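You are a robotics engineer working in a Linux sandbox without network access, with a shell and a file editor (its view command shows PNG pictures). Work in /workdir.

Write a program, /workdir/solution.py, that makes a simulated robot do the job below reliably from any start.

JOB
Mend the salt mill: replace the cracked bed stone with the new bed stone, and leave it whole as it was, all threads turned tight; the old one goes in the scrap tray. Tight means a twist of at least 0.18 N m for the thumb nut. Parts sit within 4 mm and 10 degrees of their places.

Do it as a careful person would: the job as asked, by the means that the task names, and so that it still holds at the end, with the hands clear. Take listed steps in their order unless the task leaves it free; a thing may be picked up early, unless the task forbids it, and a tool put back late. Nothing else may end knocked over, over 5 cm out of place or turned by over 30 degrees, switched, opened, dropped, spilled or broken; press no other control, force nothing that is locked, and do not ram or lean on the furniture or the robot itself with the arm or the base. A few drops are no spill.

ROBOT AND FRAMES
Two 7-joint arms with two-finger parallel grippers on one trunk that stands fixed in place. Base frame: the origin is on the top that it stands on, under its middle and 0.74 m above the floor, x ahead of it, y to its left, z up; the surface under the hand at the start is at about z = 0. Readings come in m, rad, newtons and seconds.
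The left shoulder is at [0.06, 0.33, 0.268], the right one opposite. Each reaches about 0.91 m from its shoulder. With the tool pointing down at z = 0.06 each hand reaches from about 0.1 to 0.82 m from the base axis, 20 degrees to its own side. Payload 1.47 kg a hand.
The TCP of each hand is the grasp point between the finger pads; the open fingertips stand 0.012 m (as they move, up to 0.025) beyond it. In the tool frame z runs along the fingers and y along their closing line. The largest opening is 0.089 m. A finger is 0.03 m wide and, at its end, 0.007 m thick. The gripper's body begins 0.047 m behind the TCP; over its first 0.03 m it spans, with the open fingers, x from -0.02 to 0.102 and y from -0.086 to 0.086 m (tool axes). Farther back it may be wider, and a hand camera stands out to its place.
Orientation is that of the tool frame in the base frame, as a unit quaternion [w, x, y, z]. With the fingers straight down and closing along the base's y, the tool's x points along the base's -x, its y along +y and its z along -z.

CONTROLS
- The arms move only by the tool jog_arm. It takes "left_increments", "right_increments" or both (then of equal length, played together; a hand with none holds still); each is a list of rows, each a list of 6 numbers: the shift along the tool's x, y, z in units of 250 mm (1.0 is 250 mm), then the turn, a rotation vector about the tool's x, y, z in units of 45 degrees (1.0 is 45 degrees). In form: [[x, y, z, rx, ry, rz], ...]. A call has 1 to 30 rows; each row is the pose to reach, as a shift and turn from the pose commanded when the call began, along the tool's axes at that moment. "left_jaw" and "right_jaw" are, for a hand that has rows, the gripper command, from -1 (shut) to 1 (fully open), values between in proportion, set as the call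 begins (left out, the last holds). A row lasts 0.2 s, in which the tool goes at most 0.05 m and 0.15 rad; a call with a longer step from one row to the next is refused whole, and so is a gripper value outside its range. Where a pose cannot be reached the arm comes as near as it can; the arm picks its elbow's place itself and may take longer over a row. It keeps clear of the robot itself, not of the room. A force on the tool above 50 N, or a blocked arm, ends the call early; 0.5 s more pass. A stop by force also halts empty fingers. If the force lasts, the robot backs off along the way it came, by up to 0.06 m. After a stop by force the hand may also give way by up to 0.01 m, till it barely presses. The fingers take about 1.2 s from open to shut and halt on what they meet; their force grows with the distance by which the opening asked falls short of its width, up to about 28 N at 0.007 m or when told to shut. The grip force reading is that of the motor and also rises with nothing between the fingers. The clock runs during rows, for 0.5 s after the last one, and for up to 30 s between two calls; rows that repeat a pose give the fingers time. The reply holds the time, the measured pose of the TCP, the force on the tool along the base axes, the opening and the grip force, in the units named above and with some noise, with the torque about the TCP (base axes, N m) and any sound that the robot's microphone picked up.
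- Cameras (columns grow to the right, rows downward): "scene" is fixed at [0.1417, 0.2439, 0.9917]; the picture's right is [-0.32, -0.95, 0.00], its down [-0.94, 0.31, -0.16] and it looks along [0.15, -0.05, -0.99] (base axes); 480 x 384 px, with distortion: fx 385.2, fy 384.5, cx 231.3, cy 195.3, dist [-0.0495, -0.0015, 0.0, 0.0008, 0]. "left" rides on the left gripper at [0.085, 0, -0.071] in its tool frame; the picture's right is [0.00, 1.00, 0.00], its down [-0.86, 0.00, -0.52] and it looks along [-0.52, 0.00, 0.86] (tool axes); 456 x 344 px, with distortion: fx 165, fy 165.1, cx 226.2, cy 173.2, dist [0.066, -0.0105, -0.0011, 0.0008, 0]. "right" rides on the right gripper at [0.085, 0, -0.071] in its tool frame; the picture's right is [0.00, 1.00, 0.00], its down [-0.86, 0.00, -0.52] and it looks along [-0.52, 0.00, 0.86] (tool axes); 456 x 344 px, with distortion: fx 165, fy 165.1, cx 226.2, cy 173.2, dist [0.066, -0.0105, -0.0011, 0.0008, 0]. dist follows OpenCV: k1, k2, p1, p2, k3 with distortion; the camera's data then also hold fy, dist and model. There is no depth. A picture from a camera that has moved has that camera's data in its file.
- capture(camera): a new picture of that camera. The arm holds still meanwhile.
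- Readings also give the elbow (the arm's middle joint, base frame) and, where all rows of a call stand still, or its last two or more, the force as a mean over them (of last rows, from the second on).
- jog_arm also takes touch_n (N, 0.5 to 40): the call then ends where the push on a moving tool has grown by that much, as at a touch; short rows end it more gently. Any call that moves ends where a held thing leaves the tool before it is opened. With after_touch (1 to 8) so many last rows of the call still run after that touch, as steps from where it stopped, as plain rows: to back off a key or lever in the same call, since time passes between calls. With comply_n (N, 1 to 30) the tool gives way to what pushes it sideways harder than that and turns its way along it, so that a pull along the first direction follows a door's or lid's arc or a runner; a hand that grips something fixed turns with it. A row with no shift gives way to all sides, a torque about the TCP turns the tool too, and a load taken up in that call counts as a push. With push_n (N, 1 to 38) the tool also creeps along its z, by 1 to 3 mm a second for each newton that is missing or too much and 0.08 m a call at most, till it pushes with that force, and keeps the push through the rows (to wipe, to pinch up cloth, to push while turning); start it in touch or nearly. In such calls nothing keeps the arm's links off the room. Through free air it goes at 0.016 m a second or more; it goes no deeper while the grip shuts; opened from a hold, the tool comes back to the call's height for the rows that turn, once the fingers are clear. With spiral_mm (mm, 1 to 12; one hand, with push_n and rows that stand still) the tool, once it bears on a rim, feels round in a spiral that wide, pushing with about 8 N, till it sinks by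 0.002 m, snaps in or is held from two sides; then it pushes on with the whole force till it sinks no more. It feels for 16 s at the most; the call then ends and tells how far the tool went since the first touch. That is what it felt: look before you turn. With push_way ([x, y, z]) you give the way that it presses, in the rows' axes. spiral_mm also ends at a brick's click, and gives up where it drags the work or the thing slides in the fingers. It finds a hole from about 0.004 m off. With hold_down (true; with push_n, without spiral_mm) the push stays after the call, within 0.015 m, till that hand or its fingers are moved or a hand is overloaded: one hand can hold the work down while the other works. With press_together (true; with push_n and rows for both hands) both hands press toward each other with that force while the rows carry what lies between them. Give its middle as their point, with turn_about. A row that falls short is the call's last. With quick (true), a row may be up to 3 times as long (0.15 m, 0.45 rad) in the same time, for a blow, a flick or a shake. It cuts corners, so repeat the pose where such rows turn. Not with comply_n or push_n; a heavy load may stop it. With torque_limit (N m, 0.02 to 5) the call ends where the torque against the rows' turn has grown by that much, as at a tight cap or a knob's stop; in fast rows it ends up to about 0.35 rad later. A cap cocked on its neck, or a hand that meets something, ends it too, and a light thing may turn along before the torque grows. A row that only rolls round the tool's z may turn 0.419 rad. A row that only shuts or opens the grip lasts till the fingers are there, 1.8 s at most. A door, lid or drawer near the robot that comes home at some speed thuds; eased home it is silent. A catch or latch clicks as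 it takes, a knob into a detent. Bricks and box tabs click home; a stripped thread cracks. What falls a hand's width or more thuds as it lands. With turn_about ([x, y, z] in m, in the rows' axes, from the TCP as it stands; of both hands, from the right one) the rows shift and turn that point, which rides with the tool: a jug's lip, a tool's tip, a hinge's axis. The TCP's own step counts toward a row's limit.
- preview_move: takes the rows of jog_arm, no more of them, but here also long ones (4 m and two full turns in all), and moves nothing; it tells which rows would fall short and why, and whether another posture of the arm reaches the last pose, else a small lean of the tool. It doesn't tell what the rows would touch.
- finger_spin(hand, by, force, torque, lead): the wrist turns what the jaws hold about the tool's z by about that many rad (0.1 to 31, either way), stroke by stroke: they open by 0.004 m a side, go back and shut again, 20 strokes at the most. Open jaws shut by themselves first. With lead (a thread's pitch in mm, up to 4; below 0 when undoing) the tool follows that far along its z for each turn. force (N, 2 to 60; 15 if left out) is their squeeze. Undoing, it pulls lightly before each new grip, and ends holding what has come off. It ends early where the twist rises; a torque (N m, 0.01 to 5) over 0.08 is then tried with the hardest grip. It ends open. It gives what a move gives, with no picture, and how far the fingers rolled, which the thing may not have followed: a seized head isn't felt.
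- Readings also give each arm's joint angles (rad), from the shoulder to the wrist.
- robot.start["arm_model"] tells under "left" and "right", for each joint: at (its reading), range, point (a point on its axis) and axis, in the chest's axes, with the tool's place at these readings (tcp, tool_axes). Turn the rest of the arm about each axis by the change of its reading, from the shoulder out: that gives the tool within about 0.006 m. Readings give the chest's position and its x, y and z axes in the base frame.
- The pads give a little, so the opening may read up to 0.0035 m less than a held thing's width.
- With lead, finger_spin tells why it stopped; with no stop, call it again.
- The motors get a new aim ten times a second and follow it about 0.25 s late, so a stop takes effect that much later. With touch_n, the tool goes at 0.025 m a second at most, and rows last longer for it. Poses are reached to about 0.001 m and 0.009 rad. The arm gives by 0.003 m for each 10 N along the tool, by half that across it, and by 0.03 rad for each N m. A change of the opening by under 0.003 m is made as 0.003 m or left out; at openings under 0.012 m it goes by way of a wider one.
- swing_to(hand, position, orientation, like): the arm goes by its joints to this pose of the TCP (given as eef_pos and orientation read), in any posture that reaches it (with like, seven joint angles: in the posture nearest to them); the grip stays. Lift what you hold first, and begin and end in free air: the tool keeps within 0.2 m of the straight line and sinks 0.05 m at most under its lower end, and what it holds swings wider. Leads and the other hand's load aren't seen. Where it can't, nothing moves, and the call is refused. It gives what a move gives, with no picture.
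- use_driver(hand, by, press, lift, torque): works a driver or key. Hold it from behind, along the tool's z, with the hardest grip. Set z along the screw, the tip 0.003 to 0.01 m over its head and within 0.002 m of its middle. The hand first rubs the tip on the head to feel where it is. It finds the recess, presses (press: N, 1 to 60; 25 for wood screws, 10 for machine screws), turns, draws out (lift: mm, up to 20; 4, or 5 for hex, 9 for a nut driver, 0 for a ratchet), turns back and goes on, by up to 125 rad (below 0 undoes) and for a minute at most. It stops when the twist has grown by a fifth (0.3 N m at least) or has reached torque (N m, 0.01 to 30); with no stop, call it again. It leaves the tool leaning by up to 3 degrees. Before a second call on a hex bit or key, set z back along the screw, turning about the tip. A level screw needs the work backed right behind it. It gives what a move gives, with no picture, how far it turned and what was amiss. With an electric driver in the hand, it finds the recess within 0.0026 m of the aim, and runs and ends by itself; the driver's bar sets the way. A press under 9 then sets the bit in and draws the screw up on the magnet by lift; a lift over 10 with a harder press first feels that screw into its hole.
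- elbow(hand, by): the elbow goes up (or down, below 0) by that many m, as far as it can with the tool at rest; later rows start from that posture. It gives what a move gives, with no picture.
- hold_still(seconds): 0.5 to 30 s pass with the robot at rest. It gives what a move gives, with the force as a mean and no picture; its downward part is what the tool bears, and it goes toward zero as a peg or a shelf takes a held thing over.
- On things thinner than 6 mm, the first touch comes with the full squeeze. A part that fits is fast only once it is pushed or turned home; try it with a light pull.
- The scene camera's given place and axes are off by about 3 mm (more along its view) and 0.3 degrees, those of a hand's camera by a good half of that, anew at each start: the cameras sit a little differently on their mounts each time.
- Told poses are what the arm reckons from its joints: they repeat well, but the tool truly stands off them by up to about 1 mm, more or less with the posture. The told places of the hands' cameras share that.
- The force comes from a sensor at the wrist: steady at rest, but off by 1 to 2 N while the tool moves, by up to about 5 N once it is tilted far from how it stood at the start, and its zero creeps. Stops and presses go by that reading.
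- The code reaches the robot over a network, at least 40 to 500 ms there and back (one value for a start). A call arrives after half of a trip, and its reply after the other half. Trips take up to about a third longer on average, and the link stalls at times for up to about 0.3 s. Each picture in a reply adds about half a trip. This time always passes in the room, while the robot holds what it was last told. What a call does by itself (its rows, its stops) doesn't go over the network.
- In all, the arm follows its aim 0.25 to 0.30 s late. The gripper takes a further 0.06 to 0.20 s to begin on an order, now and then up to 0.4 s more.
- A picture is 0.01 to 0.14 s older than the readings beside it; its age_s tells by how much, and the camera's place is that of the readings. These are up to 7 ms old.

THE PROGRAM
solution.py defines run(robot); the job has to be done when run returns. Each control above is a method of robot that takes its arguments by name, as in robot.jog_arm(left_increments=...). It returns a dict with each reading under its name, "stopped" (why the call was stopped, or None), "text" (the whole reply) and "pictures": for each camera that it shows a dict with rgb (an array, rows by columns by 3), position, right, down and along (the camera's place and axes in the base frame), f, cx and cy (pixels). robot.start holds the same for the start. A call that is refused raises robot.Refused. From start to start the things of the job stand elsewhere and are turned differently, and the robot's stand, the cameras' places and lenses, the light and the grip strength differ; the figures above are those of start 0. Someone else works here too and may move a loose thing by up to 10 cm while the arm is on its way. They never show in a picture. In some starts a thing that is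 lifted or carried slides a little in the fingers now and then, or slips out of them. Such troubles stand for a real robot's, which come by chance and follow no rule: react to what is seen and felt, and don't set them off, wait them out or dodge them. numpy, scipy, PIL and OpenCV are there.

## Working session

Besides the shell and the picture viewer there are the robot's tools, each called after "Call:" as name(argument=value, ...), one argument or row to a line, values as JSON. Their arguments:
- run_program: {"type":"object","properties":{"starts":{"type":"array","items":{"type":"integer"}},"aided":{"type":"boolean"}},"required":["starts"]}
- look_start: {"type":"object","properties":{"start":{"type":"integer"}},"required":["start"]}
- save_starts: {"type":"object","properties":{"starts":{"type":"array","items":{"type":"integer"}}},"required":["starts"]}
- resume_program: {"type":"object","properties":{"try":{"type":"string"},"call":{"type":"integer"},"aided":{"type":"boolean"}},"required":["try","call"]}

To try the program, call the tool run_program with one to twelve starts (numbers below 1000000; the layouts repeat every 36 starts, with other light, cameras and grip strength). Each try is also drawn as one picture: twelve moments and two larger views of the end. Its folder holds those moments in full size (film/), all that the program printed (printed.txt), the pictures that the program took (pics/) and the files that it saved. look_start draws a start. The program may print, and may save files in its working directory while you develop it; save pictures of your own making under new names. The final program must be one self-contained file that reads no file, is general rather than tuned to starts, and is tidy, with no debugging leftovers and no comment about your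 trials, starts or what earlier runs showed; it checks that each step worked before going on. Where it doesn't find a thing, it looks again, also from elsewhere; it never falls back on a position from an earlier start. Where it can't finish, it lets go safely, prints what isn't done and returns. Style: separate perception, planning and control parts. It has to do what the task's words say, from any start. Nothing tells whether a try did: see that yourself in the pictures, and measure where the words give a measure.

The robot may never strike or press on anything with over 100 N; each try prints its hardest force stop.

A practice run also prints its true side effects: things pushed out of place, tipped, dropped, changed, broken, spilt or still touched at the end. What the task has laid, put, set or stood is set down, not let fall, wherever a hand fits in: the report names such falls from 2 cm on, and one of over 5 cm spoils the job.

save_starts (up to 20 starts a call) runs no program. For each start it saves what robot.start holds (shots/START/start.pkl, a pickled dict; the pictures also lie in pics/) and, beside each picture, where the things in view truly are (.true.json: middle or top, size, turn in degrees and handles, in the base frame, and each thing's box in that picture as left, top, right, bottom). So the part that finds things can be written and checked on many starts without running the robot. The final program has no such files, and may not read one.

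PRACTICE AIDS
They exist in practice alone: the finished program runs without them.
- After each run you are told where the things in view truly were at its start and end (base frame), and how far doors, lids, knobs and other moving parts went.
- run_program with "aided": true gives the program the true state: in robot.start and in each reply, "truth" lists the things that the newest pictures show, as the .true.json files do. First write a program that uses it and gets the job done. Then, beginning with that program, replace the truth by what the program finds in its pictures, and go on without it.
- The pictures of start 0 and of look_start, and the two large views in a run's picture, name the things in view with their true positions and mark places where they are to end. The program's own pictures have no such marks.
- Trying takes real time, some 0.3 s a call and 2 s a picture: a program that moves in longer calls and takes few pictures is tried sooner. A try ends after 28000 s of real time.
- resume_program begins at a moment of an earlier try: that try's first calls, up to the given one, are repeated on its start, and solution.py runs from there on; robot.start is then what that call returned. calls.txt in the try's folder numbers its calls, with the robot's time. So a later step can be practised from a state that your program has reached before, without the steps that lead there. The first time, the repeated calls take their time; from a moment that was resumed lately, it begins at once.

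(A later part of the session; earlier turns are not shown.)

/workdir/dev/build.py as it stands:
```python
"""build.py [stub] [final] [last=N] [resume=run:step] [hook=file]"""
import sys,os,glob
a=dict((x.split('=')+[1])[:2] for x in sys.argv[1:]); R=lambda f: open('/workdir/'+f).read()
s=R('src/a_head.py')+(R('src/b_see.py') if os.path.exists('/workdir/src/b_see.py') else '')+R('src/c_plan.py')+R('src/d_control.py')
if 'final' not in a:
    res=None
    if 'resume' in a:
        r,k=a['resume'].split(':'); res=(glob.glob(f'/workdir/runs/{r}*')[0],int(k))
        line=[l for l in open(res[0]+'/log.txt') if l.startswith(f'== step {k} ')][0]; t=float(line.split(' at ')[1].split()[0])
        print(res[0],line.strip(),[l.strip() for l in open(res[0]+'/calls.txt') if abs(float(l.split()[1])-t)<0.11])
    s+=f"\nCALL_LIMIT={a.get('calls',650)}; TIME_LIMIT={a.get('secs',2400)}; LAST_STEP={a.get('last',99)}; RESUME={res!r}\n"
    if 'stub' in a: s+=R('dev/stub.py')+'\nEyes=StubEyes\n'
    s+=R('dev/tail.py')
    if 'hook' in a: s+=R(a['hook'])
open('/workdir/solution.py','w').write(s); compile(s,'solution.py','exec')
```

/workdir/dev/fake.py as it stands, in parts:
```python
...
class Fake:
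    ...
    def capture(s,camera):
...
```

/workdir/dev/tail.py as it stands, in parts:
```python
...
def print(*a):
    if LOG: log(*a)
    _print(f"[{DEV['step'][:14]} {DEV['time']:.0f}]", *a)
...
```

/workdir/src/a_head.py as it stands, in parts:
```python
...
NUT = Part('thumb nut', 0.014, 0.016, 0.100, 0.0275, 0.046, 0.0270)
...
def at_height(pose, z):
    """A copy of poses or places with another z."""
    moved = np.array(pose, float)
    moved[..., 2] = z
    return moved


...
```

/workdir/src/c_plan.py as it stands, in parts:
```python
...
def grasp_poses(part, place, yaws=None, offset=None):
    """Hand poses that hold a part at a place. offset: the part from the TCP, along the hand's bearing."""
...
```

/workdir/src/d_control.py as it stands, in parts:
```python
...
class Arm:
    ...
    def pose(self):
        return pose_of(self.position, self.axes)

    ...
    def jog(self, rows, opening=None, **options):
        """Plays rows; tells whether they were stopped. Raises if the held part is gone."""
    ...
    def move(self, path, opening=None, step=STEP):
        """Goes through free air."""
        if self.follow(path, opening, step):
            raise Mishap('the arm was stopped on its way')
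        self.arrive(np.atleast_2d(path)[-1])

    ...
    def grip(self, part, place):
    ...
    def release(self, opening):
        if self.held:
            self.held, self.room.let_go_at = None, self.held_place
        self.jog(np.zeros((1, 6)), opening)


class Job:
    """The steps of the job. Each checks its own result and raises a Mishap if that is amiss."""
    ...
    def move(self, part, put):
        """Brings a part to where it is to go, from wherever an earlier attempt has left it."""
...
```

```bash
cd /workdir && cat dev/log.sh && grep -n "== step\|Mishap" runs/040_start111/log.txt && awk '/== step 7 /,/== step 8 /' runs/040_start111/log.txt | cut -c1-210 | head -70
```

```text
# log.sh run [from-step] [to-step]: compact log
awk -v a="${2:-0}" -v b="${3:-99}" '/^== step/{k=$3} k>=a && k<=b' runs/$1*/log.txt | sed -E "s/; the commanded[^s]*.*//; s/ q=\[[^]]*\]//; s/'(left|right)_jaw'/jaw/; s/jog_arm //; s/'name': //; s/'size': \[[^]]*\], //; s/, 'foot_top_z.*//; s/stopped in //; s/stops so far: [0-9]*, the hardest at [0-9]* N//; s/the force on the tool changed by as much as was asked/TOUCH/" | cut -c1-230
1:== step 0 find the things at 0.0 s, real 0 s, cpu 1 s, calls 0
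6:== step 1 measure the mill at 0.0 s, real 31 s, cpu 14 s, calls 0
23:== step 2 take the thumb nut off at 42.1 s, real 70 s, cpu 20 s, calls 20
72:== step 3 take the crank off at 146.6 s, real 192 s, cpu 22 s, calls 70
86:== step 4 take the hopper off at 169.8 s, real 214 s, cpu 23 s, calls 85
100:== step 5 take the runner stone off at 197.2 s, real 243 s, cpu 24 s, calls 100
114:== step 6 scrap the cracked bed stone at 223.4 s, real 270 s, cpu 25 s, calls 115
130:== step 7 fit the new bed stone at 255.3 s, real 304 s, cpu 27 s, calls 135
156:Mishap: the new bed stone did not go down the spindle.
193:== step 8 fit the runner stone at 403.9 s, real 491 s, cpu 31 s, calls 198
216:== step 9 fit the hopper at 456.9 s, real 554 s, cpu 32 s, calls 220
237:== step 10 fit the crank at 490.5 s, real 587 s, cpu 34 s, calls 240
259:== step 11 screw the thumb nut tight at 521.2 s, real 617 s, cpu 35 s, calls 261
272:Mishap: the thumb nut left the fingers.
343:== step 12 take the hand clear at 694.5 s, real 801 s, cpu 41 s, calls 342
== step 7 fit the new bed stone at 255.3 s, real 304 s, cpu 27 s, calls 135
   258.9 jog_arm r n=5 {'right_jaw': 0.62} p=[0.2188, -0.1026, 0.3602] yaw=135 F=[0.3, -0.3, 0.6] Tz=-0.01 g=0.0725 q=[0.6, -0.6, 0.6, 2.2, -0.2, 1.6, 1.8]
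   263.8 swing_t r n=0  p=[0.1644, 0.0756, 0.3601] yaw=-46 F=[-0.1, -1.2, -0.4] Tz=-0.08 g=0.0725 q=[1.1, -0.4, -0.1, 2.2, 0.6, 1.2, -1.5]
   265.6 jog_arm r n=5  p=[0.1645, 0.0755, 0.1735] yaw=-46 F=[0.0, -1.0, -0.2] Tz=-0.07 g=0.0725 q=[1.2, -0.2, -0.1, 2.5, 0.8, 0.8, -1.8]
        view 14
      find new bed stone -> [160.4, 80.3, 0.0, 14.0, 0.0, 0.0] ev 0.88 0.1s
   267.7 jog_arm r n=2  p=[0.1639, 0.0767, 0.1038] yaw=-46 F=[-0.5, -1.5, -0.6] Tz=-0.12 g=0.0725 q=[1.2, -0.0, -0.1, 2.5, 1.1, 0.7, -2.1]
   270.2 jog_arm r n=8 {'touch_n': 5.0} p=[0.1643, 0.0771, 0.065] yaw=-46 F=[-0.3, -0.8, 0.0] Tz=-0.07 g=0.0725 q=[1.2, 0.1, -0.0, 2.5, 1.2, 0.6, -2.2]
        view 15
      find new bed stone -> [160.3, 80.1, 0.0, 14.0, 0.0, 0.0] ev 0.88 0.1s
   271.8 jog_arm r n=1  p=[0.1642, 0.0768, 0.0648] yaw=-46 F=[-0.2, -0.9, -0.2] Tz=-0.07 g=0.0725 q=[1.2, 0.1, -0.0, 2.5, 1.2, 0.6, -2.2]
   274.0 jog_arm r n=7 {'touch_n': 5.0} p=[0.1641, 0.0759, 0.0341] yaw=-46 F=[-0.2, -1.2, -0.4] Tz=-0.09 g=0.0725 q=[1.2, 0.2, -0.0, 2.5, 1.3, 0.6, -2.4]
   276.2 jog_arm r n=1 {'right_jaw': -1.0} p=[0.164, 0.0762, 0.034] yaw=-46 F=[0.1, -1.1, -0.1] Tz=-0.08 g=0.0547 q=[1.2, 0.2, -0.0, 2.5, 1.3, 0.6, -2.3]
   278.2 jog_arm r n=5  p=[0.1641, 0.0763, 0.175] yaw=-46 F=[-0.2, -1.3, -1.4] Tz=-0.1 g=0.0547 q=[1.1, -0.2, -0.0, 2.5, 0.8, 0.8, -1.8]
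   280.8 jog_arm r n=5  p=[0.2424, 0.2462, 0.1739] yaw=-59 F=[-0.3, -1.2, -1.8] Tz=-0.08 g=0.0547 q=[1.2, 0.3, -0.1, 1.9, 0.9, 0.7, -1.6]
        view 16
      find_held new bed stone -> [239.9, 250.7, 140.4, 0.6, 0.0, 0.0] ev 0.85 0.0s
   282.7 jog_arm r n=1  p=[0.2428, 0.2465, 0.1581] yaw=-60 F=[-0.5, -1.4, -1.5] Tz=-0.1 g=0.0547 q=[1.2, 0.3, -0.0, 1.9, 0.9, 0.7, -1.6]
   287.7 jog_arm r n=21 {'touch_n': 4.0} p=[0.2424, 0.2463, 0.0653] yaw=-60 F=[-0.2, -0.9, 0.0] Tz=-0.06 g=0.0547 q=[1.1, 0.5, 0.1, 1.9, 1.0, 0.5, -1.8] row 21 (right hand): the force on the tool changed by as 
   305.1 jog_arm r n=2 {'push_n': 6.0, 'spiral_mm': 4} p=[0.2411, 0.2462, 0.0641] yaw=-60 F=[2.1, 3.0, 0.6] Tz=-0.1 g=0.0547 q=[1.1, 0.5, 0.1, 1.9, 1.0, 0.5, -1.8] the right tool went since the first touch: [-0
   306.4 jog_arm r n=2 {'touch_n': 4.0} p=[0.241, 0.2461, 0.0638] yaw=-60 F=[0.5, -0.9, -0.5] Tz=-0.07 g=0.0547 q=[1.1, 0.5, 0.1, 1.9, 1.0, 0.5, -1.8] row 2 (right hand): the force on the tool changed by as muc
   323.9 jog_arm r n=2 {'push_n': 6.0, 'spiral_mm': 4} p=[0.2414, 0.2472, 0.0634] yaw=-61 F=[-1.1, -6.9, 7.9] Tz=-0.08 g=0.0547 q=[1.1, 0.5, 0.1, 1.9, 1.0, 0.5, -1.8] the right tool went since the first touch: 
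   325.1 jog_arm r n=2 {'touch_n': 4.0} p=[0.2412, 0.2471, 0.0635] yaw=-61 F=[0.4, -2.8, 0.9] Tz=-0.07 g=0.0547 q=[1.1, 0.5, 0.1, 1.9, 1.0, 0.5, -1.8] row 2 (right hand): the force on the tool changed by as muc
   331.2 jog_arm r n=2 {'push_n': 6.0, 'spiral_mm': 4} p=[0.2414, 0.2455, 0.0638] yaw=-60 F=[1.0, -0.6, 0.2] Tz=-0.11 g=0.0547 q=[1.0, 0.5, 0.2, 2.0, 1.0, 0.5, -1.8] the right tool went since the first touch: [
   332.5 jog_arm r n=2 {'touch_n': 4.0} p=[0.2415, 0.2455, 0.0638] yaw=-60 F=[0.5, -0.6, 0.4] Tz=-0.09 g=0.0547 q=[1.0, 0.5, 0.2, 2.0, 1.0, 0.5, -1.8] row 2 (right hand): the force on the tool changed by as muc
   349.9 jog_arm r n=2 {'push_n': 6.0, 'spiral_mm': 4} p=[0.241, 0.2469, 0.0632] yaw=-57 F=[2.2, 0.4, 4.1] Tz=-0.04 g=0.0547 q=[1.0, 0.5, 0.2, 1.9, 0.9, 0.5, -1.8] the right tool went since the first touch: [-0
Mishap: the new bed stone did not go down the spindle.
   353.2 jog_arm r n=12  p=[0.2389, 0.2459, 0.1702] yaw=-57 F=[-0.2, -1.0, -1.4] Tz=-0.07 g=0.0547 q=[1.0, 0.3, 0.1, 1.9, 0.8, 0.7, -1.6]
   354.2 jog_arm r n=1  p=[0.2407, 0.2462, 0.1742] yaw=-57 F=[-0.1, -1.3, -1.5] Tz=-0.07 g=0.0547 q=[1.0, 0.3, 0.1, 1.9, 0.8, 0.7, -1.6]
   357.2 jog_arm r n=5  p=[0.1783, 0.0499, 0.174] yaw=-57 F=[-0.5, -0.6, -1.2] Tz=-0.06 g=0.0547 q=[1.0, -0.3, 0.1, 2.6, 0.9, 0.7, -1.8]
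        view 17
      is_bare -> True ev 0.00 0.0s
   359.2 jog_arm r n=2  p=[0.1788, 0.0497, 0.1038] yaw=-57 F=[-0.7, -1.3, -1.2] Tz=-0.11 g=0.0547 q=[1.0, -0.1, 0.1, 2.7, 1.2, 0.6, -2.0]
   363.1 jog_arm r n=16 {'touch_n': 3.0} p=[0.1787, 0.05, 0.0371] yaw=-57 F=[0.3, -2.0, 0.2] Tz=-0.06 g=0.0547 q=[1.0, 0.1, 0.1, 2.6, 1.4, 0.5, -2.4] row 16 (right hand): the force on the tool changed by as muc
   364.5 jog_arm r n=1 {'right_jaw': 0.62} p=[0.1786, 0.05, 0.0371] yaw=-57 F=[-0.2, -1.4, -0.3] Tz=-0.08 g=0.0725 q=[1.0, 0.1, 0.1, 2.6, 1.4, 0.5, -2.4]
   366.2 jog_arm r n=4  p=[0.1785, 0.0499, 0.1742] yaw=-57 F=[-0.4, -1.1, -0.3] Tz=-0.09 g=0.0725 q=[1.0, -0.3, 0.1, 2.6, 0.9, 0.7, -1.8]
   367.9 jog_arm r n=1 {'right_jaw': 0.62} p=[0.1788, 0.0503, 0.174] yaw=-57 F=[-0.3, -0.9, -0.5] Tz=-0.07 g=0.0725 q=[1.0, -0.3, 0.1, 2.6, 0.9, 0.7, -1.8]
        view 18
      find new bed stone -> [176.5, 53.7, 0.0, 3.1, 0.0, 0.0] ev 0.88 0.1s
   370.0 jog_arm r n=2  p=[0.1797, 0.0495, 0.1039] yaw=-57 F=[-0.2, -1.2, -0.1] Tz=-0.08 g=0.0725 q=[1.0, -0.1, 0.1, 2.7, 1.2, 0.6, -2.0]
   372.6 jog_arm r n=8 {'touch_n': 5.0} p=[0.1788, 0.0495, 0.065] yaw=-57 F=[-0.3, -1.2, -0.2] Tz=-0.08 g=0.0725 q=[1.0, 0.0, 0.1, 2.6, 1.3, 0.5, -2.2]
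        view 19
      seek -> [117.1, 107.4, 0.0, 66.6, 0.0, 0.0] ev 0.86 0.3s
      find new bed stone -> [117.1, 107.4, 0.0, 3.1, 0.0, 0.0] ev 0.00 0.3s
   374.8 jog_arm r n=3  p=[0.1795, 0.0488, 0.1749] yaw=-57 F=[-0.5, -0.9, -0.2] Tz=-0.1 g=0.0725 q=[0.9, -0.3, 0.1, 2.6, 0.9, 0.7, -1.8]
   377.9 jog_arm r n=8 {'right_jaw': 0.62} p=[0.1224, 0.1085, 0.1746] yaw=3 F=[-0.2, -0.6, 0.0] Tz=-0.06 g=0.0725 q=[1.0, 0.2, 0.2, 2.0, 0.5, 1.3, -2.3]
   379.4 jog_arm r n=2  p=[0.1228, 0.1079, 0.1043] yaw=3 F=[-0.2, -1.0, 0.0] Tz=-0.1 g=0.0725 q=[1.1, 0.3, 0.1, 2.1, 0.6, 1.1, -2.4]
   382.1 jog_arm r n=9 {'touch_n': 5.0} p=[0.1219, 0.1077, 0.0647] yaw=3 F=[-0.3, -0.7, -0.2] Tz=-0.06 g=0.0725 q=[1.1, 0.4, 0.1, 2.1, 0.6, 1.0, -2.4]
        view 20
      find new bed stone -> [116.6, 107.3, 0.0, 3.1, 0.0, 0.0] ev 0.86 0.1s
   383.7 jog_arm r n=1  p=[0.1219, 0.1078, 0.0646] yaw=3 F=[-0.2, -0.7, -0.3] Tz=-0.06 g=0.0725 q=[1.1, 0.4, 0.1, 2.1, 0.6, 1.0, -2.4]
   386.0 jog_arm r n=7 {'touch_n': 5.0} p=[0.1218, 0.1075, 0.0341] yaw=3 F=[0.1, -0.7, -0.1] Tz=-0.07 g=0.0725 q=[1.1, 0.4, 0.1, 2.1, 0.6, 1.0, -2.5]
   388.2 jog_arm r n=1 {'right_jaw': -1.0} p=[0.1217, 0.1075, 0.0341] yaw=3 F=[0.0, -0.6, -0.1] Tz=-0.07 g=0.0559 q=[1.1, 0.4, 0.1, 2.1, 0.6, 1.0, -2.4]
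   390.0 jog_arm r n=5  p=[0.1212, 0.1069, 0.1744] yaw=3 F=[0.2, -1.1, -1.4] Tz=-0.1 g=0.0559 q=[1.0, 0.2, 0.2, 2.1, 0.5, 1.3, -2.3]
   393.4 jog_arm r n=9  p=[0.2425, 0.2466, 0.1739] yaw=-60 F=[-0.4, -1.0, -1.1] Tz=-0.08 g=0.0559 q=[1.1, 0.3, 0.0, 1.9, 0.8, 0.7, -1.6]
        view 21
      find_held new bed stone -> [240.4, 251.1, 140.2, -59.5, 0.0, 0.0] ev 0.83 0.0s
   395.3 jog_arm r n=1  p=[0.2419, 0.2467, 0.1579] yaw=-60 F=[-0.7, -1.4, -1.2] Tz=-0.11 g=0.0557 q=[1.1, 0.3, 0.1, 1.9, 0.8, 0.6, -1.6]
   400.5 jog_arm r n=21 {'touch_n': 4.0} p=[0.2419, 0.2464, 0.0604] yaw=-60 F=[-0.6, -1.3, 0.2] Tz=-0.09 g=0.0557 q=[1.1, 0.5, 0.1, 1.9, 1.0, 0.5, -1.8] row 21 (right hand): the force on the tool changed by as 
   402.0 jog_arm r n=1 {'right_jaw': 0.62} p=[0.242, 0.2464, 0.0604] yaw=-60 F=[-0.3, -1.2, -0.1] Tz=-0.08 g=0.072 q=[1.1, 0.5, 0.1, 1.9, 1.0, 0.5, -1.8]
   403.9 jog_arm r n=5  p=[0.2421, 0.2458, 0.174] yaw=-60 F=[-0.5, -1.7, -0.4] Tz=-0.13 g=0.072 q=[1.1, 0.3, 0.1, 1.9, 0.8, 0.7, -1.5]
        view 22
      find new bed stone -> [240.2, 250.7, 28.7, -62.4, 0.0, 0.0] ev 0.82 0.1s
== step 8 fit the runner stone at 403.9 s, real 491 s, cpu 31 s, calls 198
```

View /workdir/runs/040_start111/film.png

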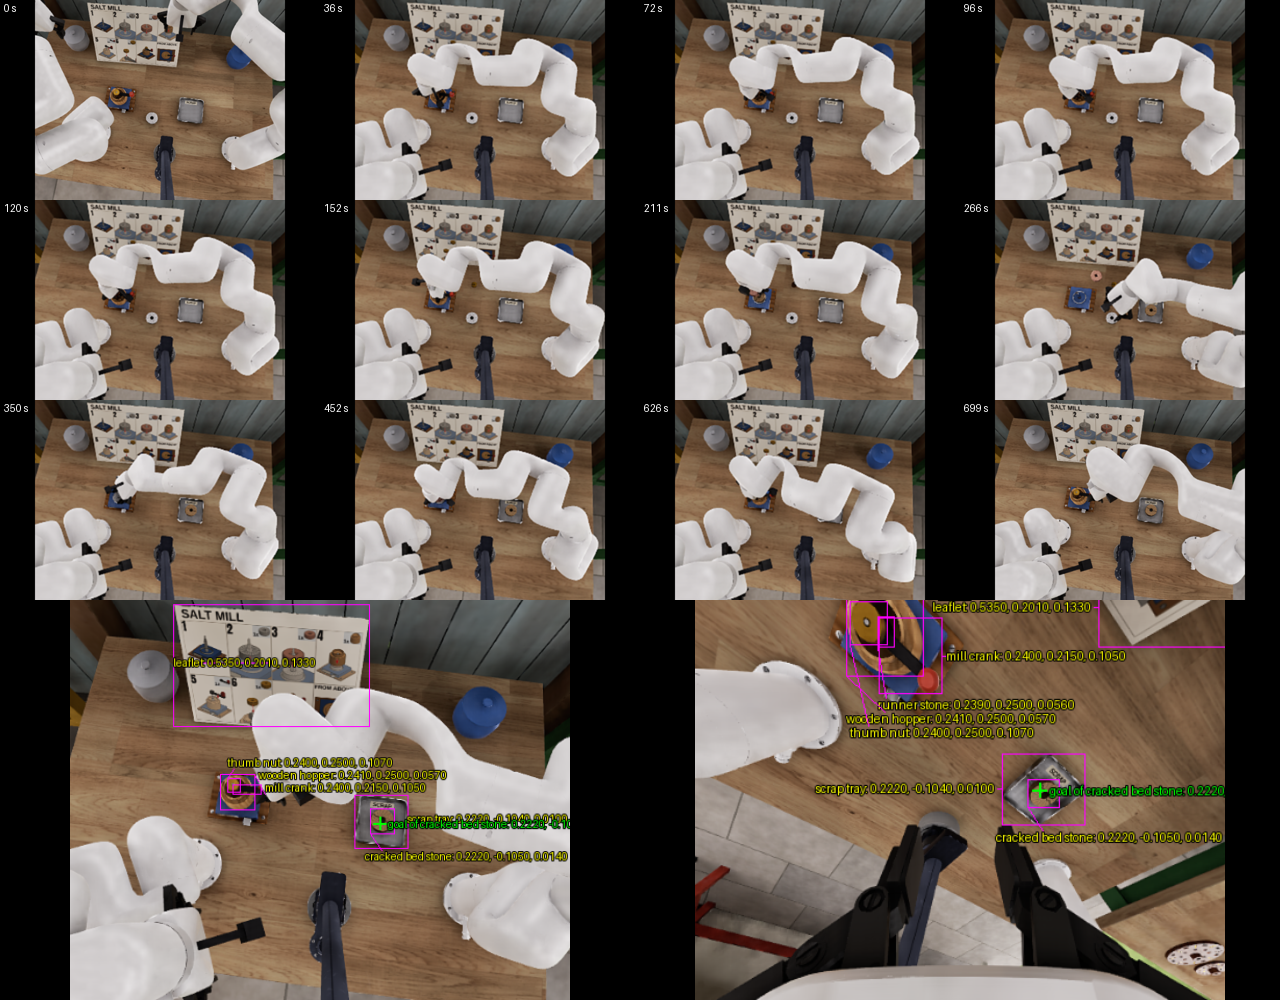

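```bash
cd /workdir && for s in 106 107 111; do echo "--- $s"; bash dev/log.sh 040_start$s 11 11 | grep -v "view" | tail -22 | cut -c1-220; done
```

```text
--- 106
   439.8 l n=15  p=[0.4166, 0.2182, 0.1288] yaw=-28 F=[0.7, -0.3, -0.5] Tz=0.01 g=0.0374
   440.7 l n=1  p=[0.4166, 0.2182, 0.1286] yaw=-28 F=[0.9, -0.4, -0.4] Tz=0.01 g=0.0374
   442.0 l n=1 {jaw: -1.0} p=[0.4174, 0.2194, 0.1275] yaw=-28 F=[2.5, 2.3, -0.1] Tz=0.03 g=0.0281
   445.8 l n=15 {'torque_limit': 0.16} p=[0.4172, 0.2194, 0.1267] yaw=3 F=[4.8, 2.9, -0.5] Tz=0.05 g=0.0281
   447.4 l n=1 {jaw: -0.16} p=[0.4172, 0.2194, 0.1267] yaw=2 F=[0.6, -0.2, -0.6] Tz=0.01 g=0.0374
   451.1 l n=15  p=[0.4162, 0.2184, 0.1268] yaw=-28 F=[0.7, -0.2, -0.7] Tz=0.02 g=0.0374
   451.9 l n=1  p=[0.416, 0.2175, 0.1279] yaw=-29 F=[0.8, -0.3, -0.3] Tz=0.02 g=0.0374
   453.5 l n=1 {jaw: -1.0} p=[0.4171, 0.2194, 0.1284] yaw=-28 F=[3.2, 4.0, -0.3] Tz=0.02 g=0.0281
   457.7 l n=15 {'torque_limit': 0.16} p=[0.4172, 0.2194, 0.1274] yaw=83 F=[1.5, -0.4, -0.4] Tz=-0.05 g=0.0281 row 12 (left hand): the torque grew by the amount asked
   459.0 l n=1 {jaw: -0.16} p=[0.4171, 0.2194, 0.1274] yaw=83 F=[0.9, -0.3, -0.5] Tz=0.01 g=0.0371
   460.5 l n=4  p=[0.4172, 0.2194, 0.1271] yaw=169 F=[0.8, -0.1, -0.8] Tz=0.0 g=0.0371
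   461.4 l n=1  p=[0.4168, 0.2187, 0.1271] yaw=170 F=[1.0, -0.1, -0.5] Tz=0.01 g=0.0371
   462.7 l n=1 {jaw: -1.0} p=[0.4168, 0.2197, 0.1271] yaw=170 F=[1.5, 2.5, -0.2] Tz=0.03 g=0.0281
   468.6 l n=28 {'torque_limit': 0.28} p=[0.4168, 0.2196, 0.1264] yaw=90 F=[0.9, 0.7, -0.3] Tz=-0.06 g=0.0274 row 15 (left hand): the torque grew by the amount asked
   469.9 l n=1 {jaw: -0.16} p=[0.4169, 0.2196, 0.1264] yaw=90 F=[0.9, -0.1, -0.5] Tz=0.02 g=0.0371
   471.4 l n=4  p=[0.4168, 0.2197, 0.1262] yaw=176 F=[0.9, 0.2, -0.7] Tz=0.01 g=0.0371
   472.3 l n=1  p=[0.4169, 0.219, 0.1272] yaw=176 F=[1.0, 0.1, -0.3] Tz=0.01 g=0.0371
   474.0 l n=1 {jaw: -1.0} p=[0.4174, 0.2195, 0.1272] yaw=176 F=[1.0, 2.8, -0.3] Tz=0.05 g=0.0274
   475.7 l n=28 {'torque_limit': 0.28} p=[0.4174, 0.2195, 0.1271] yaw=163 F=[1.5, 0.9, -0.5] Tz=-0.03 g=0.0274 row 3 (left hand): the torque grew by the amount asked
   477.2 l n=1 {jaw: 0.04} p=[0.4174, 0.2195, 0.1271] yaw=163 F=[0.7, 0.4, -0.5] Tz=0.01 g=0.0464
   478.1 l n=1  p=[0.4166, 0.2195, 0.167] yaw=163 F=[0.6, 0.1, -0.5] Tz=0.01 g=0.0464
      find thumb nut -> [416.9, 218.7, 99.8, -148.3, 0.0, 0.0] ev 0.90 0.2s
--- 107
   530.0 l n=15  p=[0.4166, 0.2183, 0.1279] yaw=-38 F=[-0.3, 0.6, -0.4] Tz=0.0 g=0.0376
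   531.1 l n=1  p=[0.4165, 0.2183, 0.1278] yaw=-38 F=[-0.4, 0.6, -0.5] Tz=0.0 g=0.0376
   532.8 l n=1 {jaw: -1.0} p=[0.4177, 0.2192, 0.1282] yaw=-38 F=[0.5, 3.2, -0.6] Tz=0.01 g=0.028
   536.8 l n=15 {'torque_limit': 0.16} p=[0.4179, 0.2194, 0.1269] yaw=-7 F=[1.7, 3.5, -0.3] Tz=0.09 g=0.028
   538.4 l n=1 {jaw: -0.16} p=[0.4172, 0.2183, 0.1269] yaw=-7 F=[-0.4, 0.8, -0.7] Tz=0.0 g=0.0376
   542.3 l n=15  p=[0.4168, 0.2181, 0.1271] yaw=-38 F=[-0.5, 0.6, -0.8] Tz=-0.01 g=0.0376
   543.5 l n=1  p=[0.4171, 0.2184, 0.127] yaw=-38 F=[-0.5, 0.4, -0.7] Tz=0.01 g=0.0376
   545.2 l n=1 {jaw: -1.0} p=[0.4178, 0.2192, 0.1269] yaw=-38 F=[1.1, 2.7, -0.9] Tz=0.03 g=0.028
   548.2 l n=15 {'torque_limit': 0.16} p=[0.4174, 0.2191, 0.1266] yaw=-135 F=[0.3, 1.3, -0.6] Tz=-0.09 g=0.028 row 5 (left hand): the torque grew by the amount asked
   549.8 l n=1 {jaw: -0.16} p=[0.4174, 0.2191, 0.1266] yaw=-135 F=[0.2, 0.6, -0.5] Tz=0.0 g=0.0376
   550.9 l n=1  p=[0.4173, 0.2191, 0.1266] yaw=-135 F=[0.1, 0.4, -0.5] Tz=0.0 g=0.0376
   552.1 l n=1  p=[0.4174, 0.2193, 0.1277] yaw=-135 F=[0.0, 0.2, -0.5] Tz=0.0 g=0.0376
   553.8 l n=1 {jaw: -1.0} p=[0.4174, 0.2193, 0.1277] yaw=-135 F=[-0.2, 0.3, -0.4] Tz=0.0 g=0.028
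   559.5 l n=28 {'torque_limit': 0.28} p=[0.4173, 0.2195, 0.1275] yaw=166 F=[-0.2, 0.8, -0.2] Tz=-0.12 g=0.028 row 12 (left hand): the torque grew by the amount asked
   560.8 l n=1 {jaw: -0.16} p=[0.4173, 0.2195, 0.1275] yaw=167 F=[-0.3, 0.4, -0.5] Tz=-0.01 g=0.0372
   561.9 l n=1  p=[0.4173, 0.2195, 0.1275] yaw=167 F=[-0.3, 0.4, -0.5] Tz=0.0 g=0.0372
   563.1 l n=1  p=[0.4173, 0.2195, 0.1275] yaw=167 F=[-0.3, 0.5, -0.5] Tz=-0.01 g=0.0372
   564.8 l n=1 {jaw: -1.0} p=[0.4171, 0.2195, 0.1275] yaw=167 F=[0.5, 2.8, -0.3] Tz=0.02 g=0.028
   568.1 l n=28 {'torque_limit': 0.28} p=[0.4177, 0.2193, 0.1274] yaw=132 F=[0.5, 1.5, -0.7] Tz=-0.14 g=0.0272 row 8 (left hand): the torque grew by the amount asked
   569.8 l n=1 {jaw: 0.04} p=[0.4177, 0.2193, 0.1273] yaw=132 F=[-0.1, 0.4, -0.7] Tz=0.0 g=0.0464
   570.9 l n=1  p=[0.4175, 0.219, 0.1673] yaw=132 F=[-0.1, 0.7, -0.2] Tz=-0.01 g=0.0464
      find thumb nut -> [417.4, 218.7, 99.2, -169.7, 0.0, 0.0] ev 0.87 0.2s
--- 111
   655.9 r n=16  p=[0.2398, 0.2499, 0.1276] yaw=78 F=[-0.4, -1.3, -0.4] Tz=-0.01 g=0.0377
   656.9 r n=1  p=[0.2404, 0.2502, 0.1277] yaw=78 F=[-0.1, -1.2, -0.4] Tz=-0.01 g=0.0377
   658.6 r n=1 {jaw: -1.0} p=[0.2398, 0.251, 0.1277] yaw=78 F=[-1.2, -1.8, 0.0] Tz=-0.01 g=0.0276
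   663.5 r n=16 {'torque_limit': 0.16} p=[0.2397, 0.2507, 0.1265] yaw=80 F=[-1.3, -1.3, -0.2] Tz=0.07 g=0.0276
   665.0 r n=1 {jaw: -0.16} p=[0.2401, 0.2508, 0.1268] yaw=80 F=[-0.2, -1.1, -0.3] Tz=-0.01 g=0.0377
   669.0 r n=16  p=[0.2396, 0.2507, 0.1273] yaw=78 F=[-0.4, -0.7, 0.1] Tz=-0.01 g=0.0377
   670.1 r n=1  p=[0.2403, 0.2504, 0.1272] yaw=78 F=[-0.5, -0.9, 0.0] Tz=-0.02 g=0.0377
   671.7 r n=1 {jaw: -1.0} p=[0.2398, 0.2505, 0.1272] yaw=78 F=[-1.8, -0.5, 0.2] Tz=-0.01 g=0.0281
   673.1 r n=16 {'torque_limit': 0.16} p=[0.2401, 0.2504, 0.1269] yaw=40 F=[-2.3, -1.0, -0.1] Tz=-0.09 g=0.0281 row 3 (right hand): the torque grew by the amount asked
   674.6 r n=1 {jaw: -0.16} p=[0.2402, 0.2505, 0.127] yaw=40 F=[-0.3, -1.4, 0.0] Tz=-0.01 g=0.0377
   675.6 r n=1  p=[0.2401, 0.2504, 0.1269] yaw=40 F=[-0.5, -1.2, -0.2] Tz=-0.01 g=0.0377
   676.7 r n=1  p=[0.2401, 0.2504, 0.1269] yaw=40 F=[-0.4, -1.2, -0.1] Tz=-0.01 g=0.0377
   678.1 r n=1 {jaw: -1.0} p=[0.2401, 0.2505, 0.127] yaw=40 F=[-0.5, -1.2, 0.0] Tz=-0.02 g=0.0281
   685.6 r n=28 {'torque_limit': 0.28} p=[0.2396, 0.2501, 0.1262] yaw=-74 F=[-0.9, -1.7, 0.0] Tz=-0.12 g=0.0269 row 21 (right hand): the torque grew by the amount asked
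   687.1 r n=1 {jaw: -0.16} p=[0.2396, 0.2501, 0.1262] yaw=-74 F=[-0.1, -1.1, -0.1] Tz=-0.01 g=0.0372
   688.1 r n=1  p=[0.2396, 0.2501, 0.1261] yaw=-74 F=[0.1, -0.9, 0.0] Tz=-0.01 g=0.0372
   689.2 r n=1  p=[0.2397, 0.25, 0.1272] yaw=-74 F=[-0.2, -1.0, -0.3] Tz=-0.01 g=0.0372
   690.6 r n=1 {jaw: -1.0} p=[0.2397, 0.2502, 0.1277] yaw=-74 F=[-0.3, -0.4, 0.5] Tz=-0.02 g=0.0271
   692.0 r n=28 {'torque_limit': 0.28} p=[0.2396, 0.2503, 0.1276] yaw=-81 F=[-0.4, -0.1, 0.5] Tz=-0.12 g=0.0269 row 3 (right hand): the torque grew by the amount asked
   693.4 r n=1 {jaw: 0.04} p=[0.2396, 0.2503, 0.1276] yaw=-80 F=[-0.1, -0.9, 0.1] Tz=-0.01 g=0.0463
   694.5 r n=1  p=[0.24, 0.2502, 0.1671] yaw=-80 F=[-0.2, -1.0, -0.7] Tz=-0.01 g=0.0463
      find thumb nut -> [240.1, 250.6, 99.4, -96.5, 0.0, 0.0] ev 0.86 0.2s
```

```bash
cd /workdir && cat > dev/h_torque.py <<'E'

def HOOK(job):
    def probe():
        arm = job.arm
        def truth():
            r = job.robot.r.capture(camera=arm.side)
            t = [x for x in r.get('truth', []) if x['name'] == 'thumb nut']
            return {k: v for k, v in t[0].items() if k not in ('name', 'box', 'size')} if t else None
        print('before', truth())
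        place = job.room.places[NUT]; place = at_height(job.room.mill, NUT.seat)
        arm.move(grasp_poses(NUT, place, [arm.pose[3]])[0])
        arm.grip(NUT, place)
        print('gripped', truth())
        for k in range(22):
            arm.jog(np.array([[0, 0, 0, 0, 0, 0.02 * 4 / np.pi]] * 3))
            r = job.robot.hold_still(seconds=0.5)
            tz = r[arm.side + '_wrist_torque'][2]
            print(k, 'yaw %.1f' % np.degrees(arm.pose[3]), 'Tz', tz, 'gap', arm.gap, truth() if k % 3 == 0 else '')
            if abs(tz) > 0.45: break
        print('after', truth())
        arm.release(NUT.opening)
    job.steps = lambda: [('probe', probe)] * 13
E
python3 dev/build.py resume=040_start107:12 hook=dev/h_torque.py
```

```text
/workdir/runs/040_start107 == step 12 take the hand clear at 570.9 s, real 682 s, cpu 38 s, calls 290 ['289 570.9 s jog_arm']
```

Call:
resume_program(
  try="040_start107",
  call=289,
  aided=true,
)

```text
start 107: the program ran to its end; ended at 571 s after 0 calls; force stops 0; side effects: none; picture: runs/041_start107/film.png
truly, at the start (base frame, m): new bed stone middle [0.452, 0.126, 0.01], turned 155.0 degrees; runner stone middle [0.417, 0.219, 0.056], turned -135.0 degrees; wooden hopper middle [0.417, 0.219, 0.057], turned -135.0 degrees; mill crank middle [0.393, 0.195, 0.106], turned -135.0 degrees; thumb nut middle [0.417, 0.219, 0.108], turned -135.0 degrees; scrap top [0.281, 0.063, 0.004], turned -78.0 degrees; leaflet middle [0.563, -0.04, 0.133], turned -135.0 degrees; scrap tray middle [0.281, 0.063, 0.01], turned -78.0 degrees
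truly, at the end (base frame, m): new bed stone middle [0.417, 0.22, 0.036], turned 167.0 degrees; runner stone middle [0.417, 0.219, 0.056], turned -135.0 degrees; wooden hopper middle [0.417, 0.219, 0.057], turned -135.0 degrees; mill crank middle [0.393, 0.195, 0.105], turned -135.0 degrees; thumb nut middle [0.417, 0.219, 0.107], turned 28.0 degrees; cracked bed stone middle [0.28, 0.063, 0.014], turned 178.0 degrees; scrap top [0.281, 0.063, 0.004], turned -78.0 degrees; scrap tray middle [0.281, 0.063, 0.01], turned -78.0 degrees; leaflet middle [0.563, -0.04, 0.133], turned -135.0 degrees; salt crock middle [0.806, 0.212, 0.059], turned -135.0 degrees
[probe 0] Traceback (most recent call last):
  File "solution.py", line 1928, in run
    Saver(open(f'snap{k:02d}.pkl', 'wb')).dump(job)
    ~~~~~~~~~~~~~~~~~~~~~~~~~~~~~~~~~~~~~~~~~~^^^^^
AttributeError: Can't get local object 'HOOK.<locals>.<lambda>'
```

```bash
cd /workdir && sed -i 's/    job.steps = lambda: \[(.probe., probe)\] \* 13/    Job.steps = lambda self: [("probe", probe)] * 13/' dev/h_torque.py && tail -2 dev/h_torque.py && python3 dev/build.py resume=040_start107:12 hook=dev/h_torque.py
```

```text
        arm.release(NUT.opening)
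    Job.steps = lambda self: [("probe", probe)] * 13
/workdir/runs/040_start107 == step 12 take the hand clear at 570.9 s, real 682 s, cpu 38 s, calls 290 ['289 570.9 s jog_arm']
```

Call:
resume_program(
  try="040_start107",
  call=289,
  aided=true,
)

```text
start 107: the program ran to its end; ended at 646 s after 58 calls; force stops 0; side effects: none; picture: runs/042_start107/film.png
truly, at the start (base frame, m): new bed stone middle [0.452, 0.126, 0.01], turned 155.0 degrees; runner stone middle [0.417, 0.219, 0.056], turned -135.0 degrees; wooden hopper middle [0.417, 0.219, 0.057], turned -135.0 degrees; mill crank middle [0.393, 0.195, 0.106], turned -135.0 degrees; thumb nut middle [0.417, 0.219, 0.108], turned -135.0 degrees; scrap top [0.281, 0.063, 0.004], turned -78.0 degrees; leaflet middle [0.563, -0.04, 0.133], turned -135.0 degrees; scrap tray middle [0.281, 0.063, 0.01], turned -78.0 degrees
truly, at the end (base frame, m): runner stone middle [0.417, 0.219, 0.056], turned -135.0 degrees; wooden hopper middle [0.417, 0.219, 0.057], turned -135.0 degrees; mill crank middle [0.393, 0.195, 0.105], turned -135.0 degrees; thumb nut middle [0.417, 0.219, 0.107], turned 24.0 degrees; cracked bed stone middle [0.28, 0.063, 0.014], turned 178.0 degrees; scrap top [0.281, 0.063, 0.004], turned -78.0 degrees; scrap tray middle [0.281, 0.063, 0.01], turned -78.0 degrees; leaflet middle [0.563, -0.04, 0.133], turned -135.0 degrees; salt crock middle [0.806, 0.212, 0.059], turned -135.0 degrees
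[probe 0] before {'centre': [0.417, 0.219, 0.107], 'yaw': 28.0, 'tilt': 0, 'foot_top_z': [0.099, 0.115]}
[probe 575] gripped {'centre': [0.417, 0.219, 0.107], 'yaw': 28.0, 'tilt': 0, 'foot_top_z': [0.099, 0.115]}
[probe 578] 0 yaw 131.8 Tz 0.13 gap 0.0272 {'centre': [0.417, 0.219, 0.107], 'yaw': 27.0, 'tilt': 0, 'foot_top_z': [0.099, 0.115]}
[probe 582] 1 yaw 130.6 Tz 0.19 gap 0.0272 
[probe 585] 2 yaw 129.6 Tz 0.19 gap 0.0272 
[probe 588] 3 yaw 128.6 Tz 0.2 gap 0.0272 {'centre': [0.417, 0.219, 0.107], 'yaw': 24.0, 'tilt': 0, 'foot_top_z': [0.099, 0.115]}
[probe 591] 4 yaw 127.8 Tz 0.38 gap 0.0272 
[probe 594] 5 yaw 126.6 Tz 0.42 gap 0.0272 
[probe 597] 6 yaw 125.3 Tz 0.4 gap 0.0272 {'centre': [0.417, 0.219, 0.107], 'yaw': 24.0, 'tilt': 0, 'foot_top_z': [0.099, 0.115]}
[probe 600] 7 yaw 124.1 Tz 0.38 gap 0.0276 
[probe 603] 8 yaw 122.9 Tz 0.34 gap 0.0276 
[probe 606] 9 yaw 121.6 Tz 0.25 gap 0.0276 {'centre': [0.417, 0.219, 0.107], 'yaw': 24.0, 'tilt': 0, 'foot_top_z': [0.099, 0.115]}
[probe 610] 10 yaw 120.7 Tz 0.29 gap 0.0276 
[probe 613] 11 yaw 119.3 Tz 0.26 gap 0.0276 
[probe 616] 12 yaw 118.2 Tz 0.23 gap 0.028 {'centre': [0.417, 0.219, 0.107], 'yaw': 24.0, 'tilt': 0, 'foot_top_z': [0.099, 0.115]}
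[probe 619] 13 yaw 117.1 Tz 0.24 gap 0.028 
[probe 622] 14 yaw 116.0 Tz 0.24 gap 0.028 
[probe 625] 15 yaw 114.9 Tz 0.23 gap 0.028 {'centre': [0.417, 0.219, 0.107], 'yaw': 24.0, 'tilt': 0, 'foot_top_z': [0.099, 0.115]}
[probe 628] 16 yaw 113.8 Tz 0.23 gap 0.028 
[probe 631] 17 yaw 112.2 Tz 0.21 gap 0.028 
[probe 634] 18 yaw 110.9 Tz 0.2 gap 0.028 {'centre': [0.417, 0.219, 0.107], 'yaw': 24.0, 'tilt': 0, 'foot_top_z': [0.099, 0.115]}
[probe 638] 19 yaw 110.1 Tz 0.19 gap 0.0276 
[probe 640] 20 yaw 108.6 Tz 0.16 gap 0.0276 
[probe 643] 21 yaw 107.6 Tz 0.16 gap 0.0276 {'centre': [0.417, 0.219, 0.107], 'yaw': 24.0, 'tilt': 0, 'foot_top_z': [0.099, 0.115]}
[probe 643] after {'centre': [0.417, 0.219, 0.107], 'yaw': 24.0, 'tilt': 0, 'foot_top_z': [0.099, 0.115]}
[probe 646] DONE at 646.2 s, real 134 s, cpu 1 s, calls 47
```

```bash
cd /workdir && ls . dev && grep -l finger_sp runs/*/calls.txt | head; cat > dev/h_torque.py <<'E'

def HOOK(job):
    def probe():
        arm = job.arm
        def truth():
            r = job.robot.r.capture(camera=arm.side)
            t = [x for x in r.get('truth', []) if x['name'] == 'thumb nut']
            return (t[0]['yaw'], t[0]['centre'][2]) if t else None
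        def steps(n, d):
            for k in range(n):
                arm.jog(np.array([[0, 0, 0, 0, 0, d * 4 / np.pi]] * 2))
                r = job.robot.hold_still(seconds=0.5)
                tz = r[arm.side + '_wrist_torque'][2]
                print(k, 'yaw %.1f' % np.degrees(arm.pose[3]), 'Tz', tz, 'gap', arm.gap, truth())
                if abs(tz) > 0.45: break
        place = at_height(job.room.mill, NUT.seat)
        arm.move(grasp_poses(NUT, place, [arm.pose[3]])[0])
        arm.grip(NUT, place)
        print('undo', truth())
        steps(4, -0.03); steps(10, -0.25)
        print('do up')
        steps(10, 0.2); steps(20, 0.05)
        arm.release(NUT.opening)
    Job.steps = lambda self: [("probe", probe)] * 13
E
python3 dev/build.py resume=040_start107:12 hook=dev/h_torque.py
```

```text
.:
dev
pics
runs
shots
solution.py
src
start0

dev:
build.py
cam.py
data.py
dims.py
e1.py
e2.py
e3.py
ed.py
fake.py
fakeall.sh
h_drag.py
h_drop.py
h_flip.py
h_tmp.py
h_torque.py
lib0.py
log.sh
m0.png
m1.png
m2.png
mont.py
par.sh
pl.py
plan_test.py
see.py
stub.py
t.py
t10.py
t11.py
t12.py
t13.py
t14.py
t15.py
t16.py
t17.py
t2.py
t3.py
t4.py
t5.py
t6.py
t7.py
t8.py
t9.py
tab.py
tail.py
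v.png
vw.py
why.sh
runs/004_start33/calls.txt
runs/005_start33/calls.txt
runs/006_start33/calls.txt
runs/007_start33/calls.txt
runs/008_start33/calls.txt
runs/009_start33/calls.txt
runs/010_start33/calls.txt
runs/011_start33/calls.txt
runs/012_start33/calls.txt
runs/013_start33/calls.txt
/workdir/runs/040_start107 == step 12 take the hand clear at 570.9 s, real 682 s, cpu 38 s, calls 290 ['289 570.9 s jog_arm']
```

Call:
resume_program(
  try="040_start107",
  call=289,
  aided=true,
)

```text
start 107: the program ran to its end; ended at 719 s after 136 calls; force stops 0; side effects: none; picture: runs/043_start107/film.png
truly, at the start (base frame, m): new bed stone middle [0.452, 0.126, 0.01], turned 155.0 degrees; runner stone middle [0.417, 0.219, 0.056], turned -135.0 degrees; wooden hopper middle [0.417, 0.219, 0.057], turned -135.0 degrees; mill crank middle [0.393, 0.195, 0.106], turned -135.0 degrees; thumb nut middle [0.417, 0.219, 0.108], turned -135.0 degrees; scrap top [0.281, 0.063, 0.004], turned -78.0 degrees; leaflet middle [0.563, -0.04, 0.133], turned -135.0 degrees; scrap tray middle [0.281, 0.063, 0.01], turned -78.0 degrees
truly, at the end (base frame, m): runner stone middle [0.417, 0.219, 0.056], turned -135.0 degrees; wooden hopper middle [0.417, 0.219, 0.057], turned -135.0 degrees; mill crank middle [0.393, 0.195, 0.105], turned -135.0 degrees; thumb nut middle [0.417, 0.219, 0.107], turned 24.0 degrees; cracked bed stone middle [0.28, 0.063, 0.014], turned 178.0 degrees; scrap top [0.281, 0.063, 0.004], turned -78.0 degrees; scrap tray middle [0.281, 0.063, 0.01], turned -78.0 degrees; leaflet middle [0.563, -0.04, 0.133], turned -135.0 degrees; salt crock middle [0.806, 0.212, 0.059], turned -135.0 degrees
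 2 yaw 137.4 Tz -0.16 gap 0.0268 (33.0, 0.107)
[probe 587] 3 yaw 138.9 Tz -0.17 gap 0.0268 (34.0, 0.107)
[probe 590] 0 yaw 153.5 Tz -0.14 gap 0.0268 (48.0, 0.107)
[probe 594] 1 yaw 167.8 Tz -0.15 gap 0.0268 (63.0, 0.107)
[probe 597] 2 yaw -177.8 Tz -0.14 gap 0.0268 (77.0, 0.107)
[probe 600] 3 yaw -163.8 Tz -0.15 gap 0.0268 (91.0, 0.107)
[probe 604] 4 yaw -149.3 Tz -0.14 gap 0.0268 (106.0, 0.107)
[probe 607] 5 yaw -135.0 Tz -0.12 gap 0.0268 (120.0, 0.107)
[probe 610] 6 yaw -120.3 Tz -0.11 gap 0.0268 (134.0, 0.107)
[probe 613] 7 yaw -106.0 Tz -0.11 gap 0.0268 (149.0, 0.108)
[probe 616] 8 yaw -91.8 Tz -0.1 gap 0.0268 (163.0, 0.108)
[probe 620] 9 yaw -77.4 Tz -0.08 gap 0.0268 (177.0, 0.108)
[probe 620] do up
[probe 623] 0 yaw -88.9 Tz 0.09 gap 0.0268 (166.0, 0.108)
[probe 626] 1 yaw -100.0 Tz 0.1 gap 0.0268 (155.0, 0.108)
[probe 629] 2 yaw -111.5 Tz 0.11 gap 0.0268 (143.0, 0.108)
[probe 633] 3 yaw -123.0 Tz 0.11 gap 0.0268 (132.0, 0.107)
[probe 636] 4 yaw -134.5 Tz 0.13 gap 0.0268 (121.0, 0.107)
[probe 639] 5 yaw -145.9 Tz 0.12 gap 0.0268 (109.0, 0.107)
[probe 642] 6 yaw -157.2 Tz 0.15 gap 0.0272 (98.0, 0.107)
[probe 646] 7 yaw -168.4 Tz 0.14 gap 0.0272 (87.0, 0.107)
[probe 649] 8 yaw 179.9 Tz 0.17 gap 0.0272 (75.0, 0.107)
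[probe 652] 9 yaw 168.3 Tz 0.18 gap 0.0272 (64.0, 0.107)
[probe 655] 0 yaw 165.6 Tz 0.18 gap 0.0272 (61.0, 0.107)
[probe 658] 1 yaw 162.8 Tz 0.18 gap 0.0272 (58.0, 0.107)
[probe 662] 2 yaw 159.9 Tz 0.19 gap 0.0272 (56.0, 0.107)
[probe 665] 3 yaw 157.0 Tz 0.17 gap 0.0272 (53.0, 0.107)
[probe 668] 4 yaw 154.3 Tz 0.21 gap 0.0272 (50.0, 0.107)
[probe 671] 5 yaw 151.3 Tz 0.21 gap 0.0272 (48.0, 0.107)
[probe 675] 6 yaw 148.4 Tz 0.19 gap 0.0272 (45.0, 0.107)
[probe 678] 7 yaw 145.6 Tz 0.2 gap 0.0272 (42.0, 0.107)
[probe 681] 8 yaw 142.8 Tz 0.19 gap 0.0272 (39.0, 0.107)
[probe 684] 9 yaw 139.9 Tz 0.21 gap 0.0272 (37.0, 0.107)
[probe 688] 10 yaw 137.1 Tz 0.22 gap 0.0272 (34.0, 0.107)
[probe 691] 11 yaw 134.4 Tz 0.21 gap 0.0272 (31.0, 0.107)
[probe 694] 12 yaw 131.6 Tz 0.21 gap 0.0272 (29.0, 0.107)
[probe 697] 13 yaw 128.4 Tz 0.23 gap 0.0272 (26.0, 0.107)
[probe 700] 14 yaw 126.0 Tz 0.44 gap 0.0272 (24.0, 0.107)
[probe 704] 15 yaw 123.0 Tz 0.34 gap 0.0276 (24.0, 0.107)
[probe 707] 16 yaw 119.9 Tz 0.29 gap 0.0276 (24.0, 0.107)
[probe 710] 17 yaw 117.1 Tz 0.25 gap 0.028 (24.0, 0.107)
[probe 713] 18 yaw 114.3 Tz 0.19 gap 0.028 (24.0, 0.107)
[probe 717] 19 yaw 111.2 Tz 0.2 gap 0.028 (24.0, 0.107)
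[probe 719] DONE at 719.1 s, real 288 s, cpu 1 s, calls 91
```

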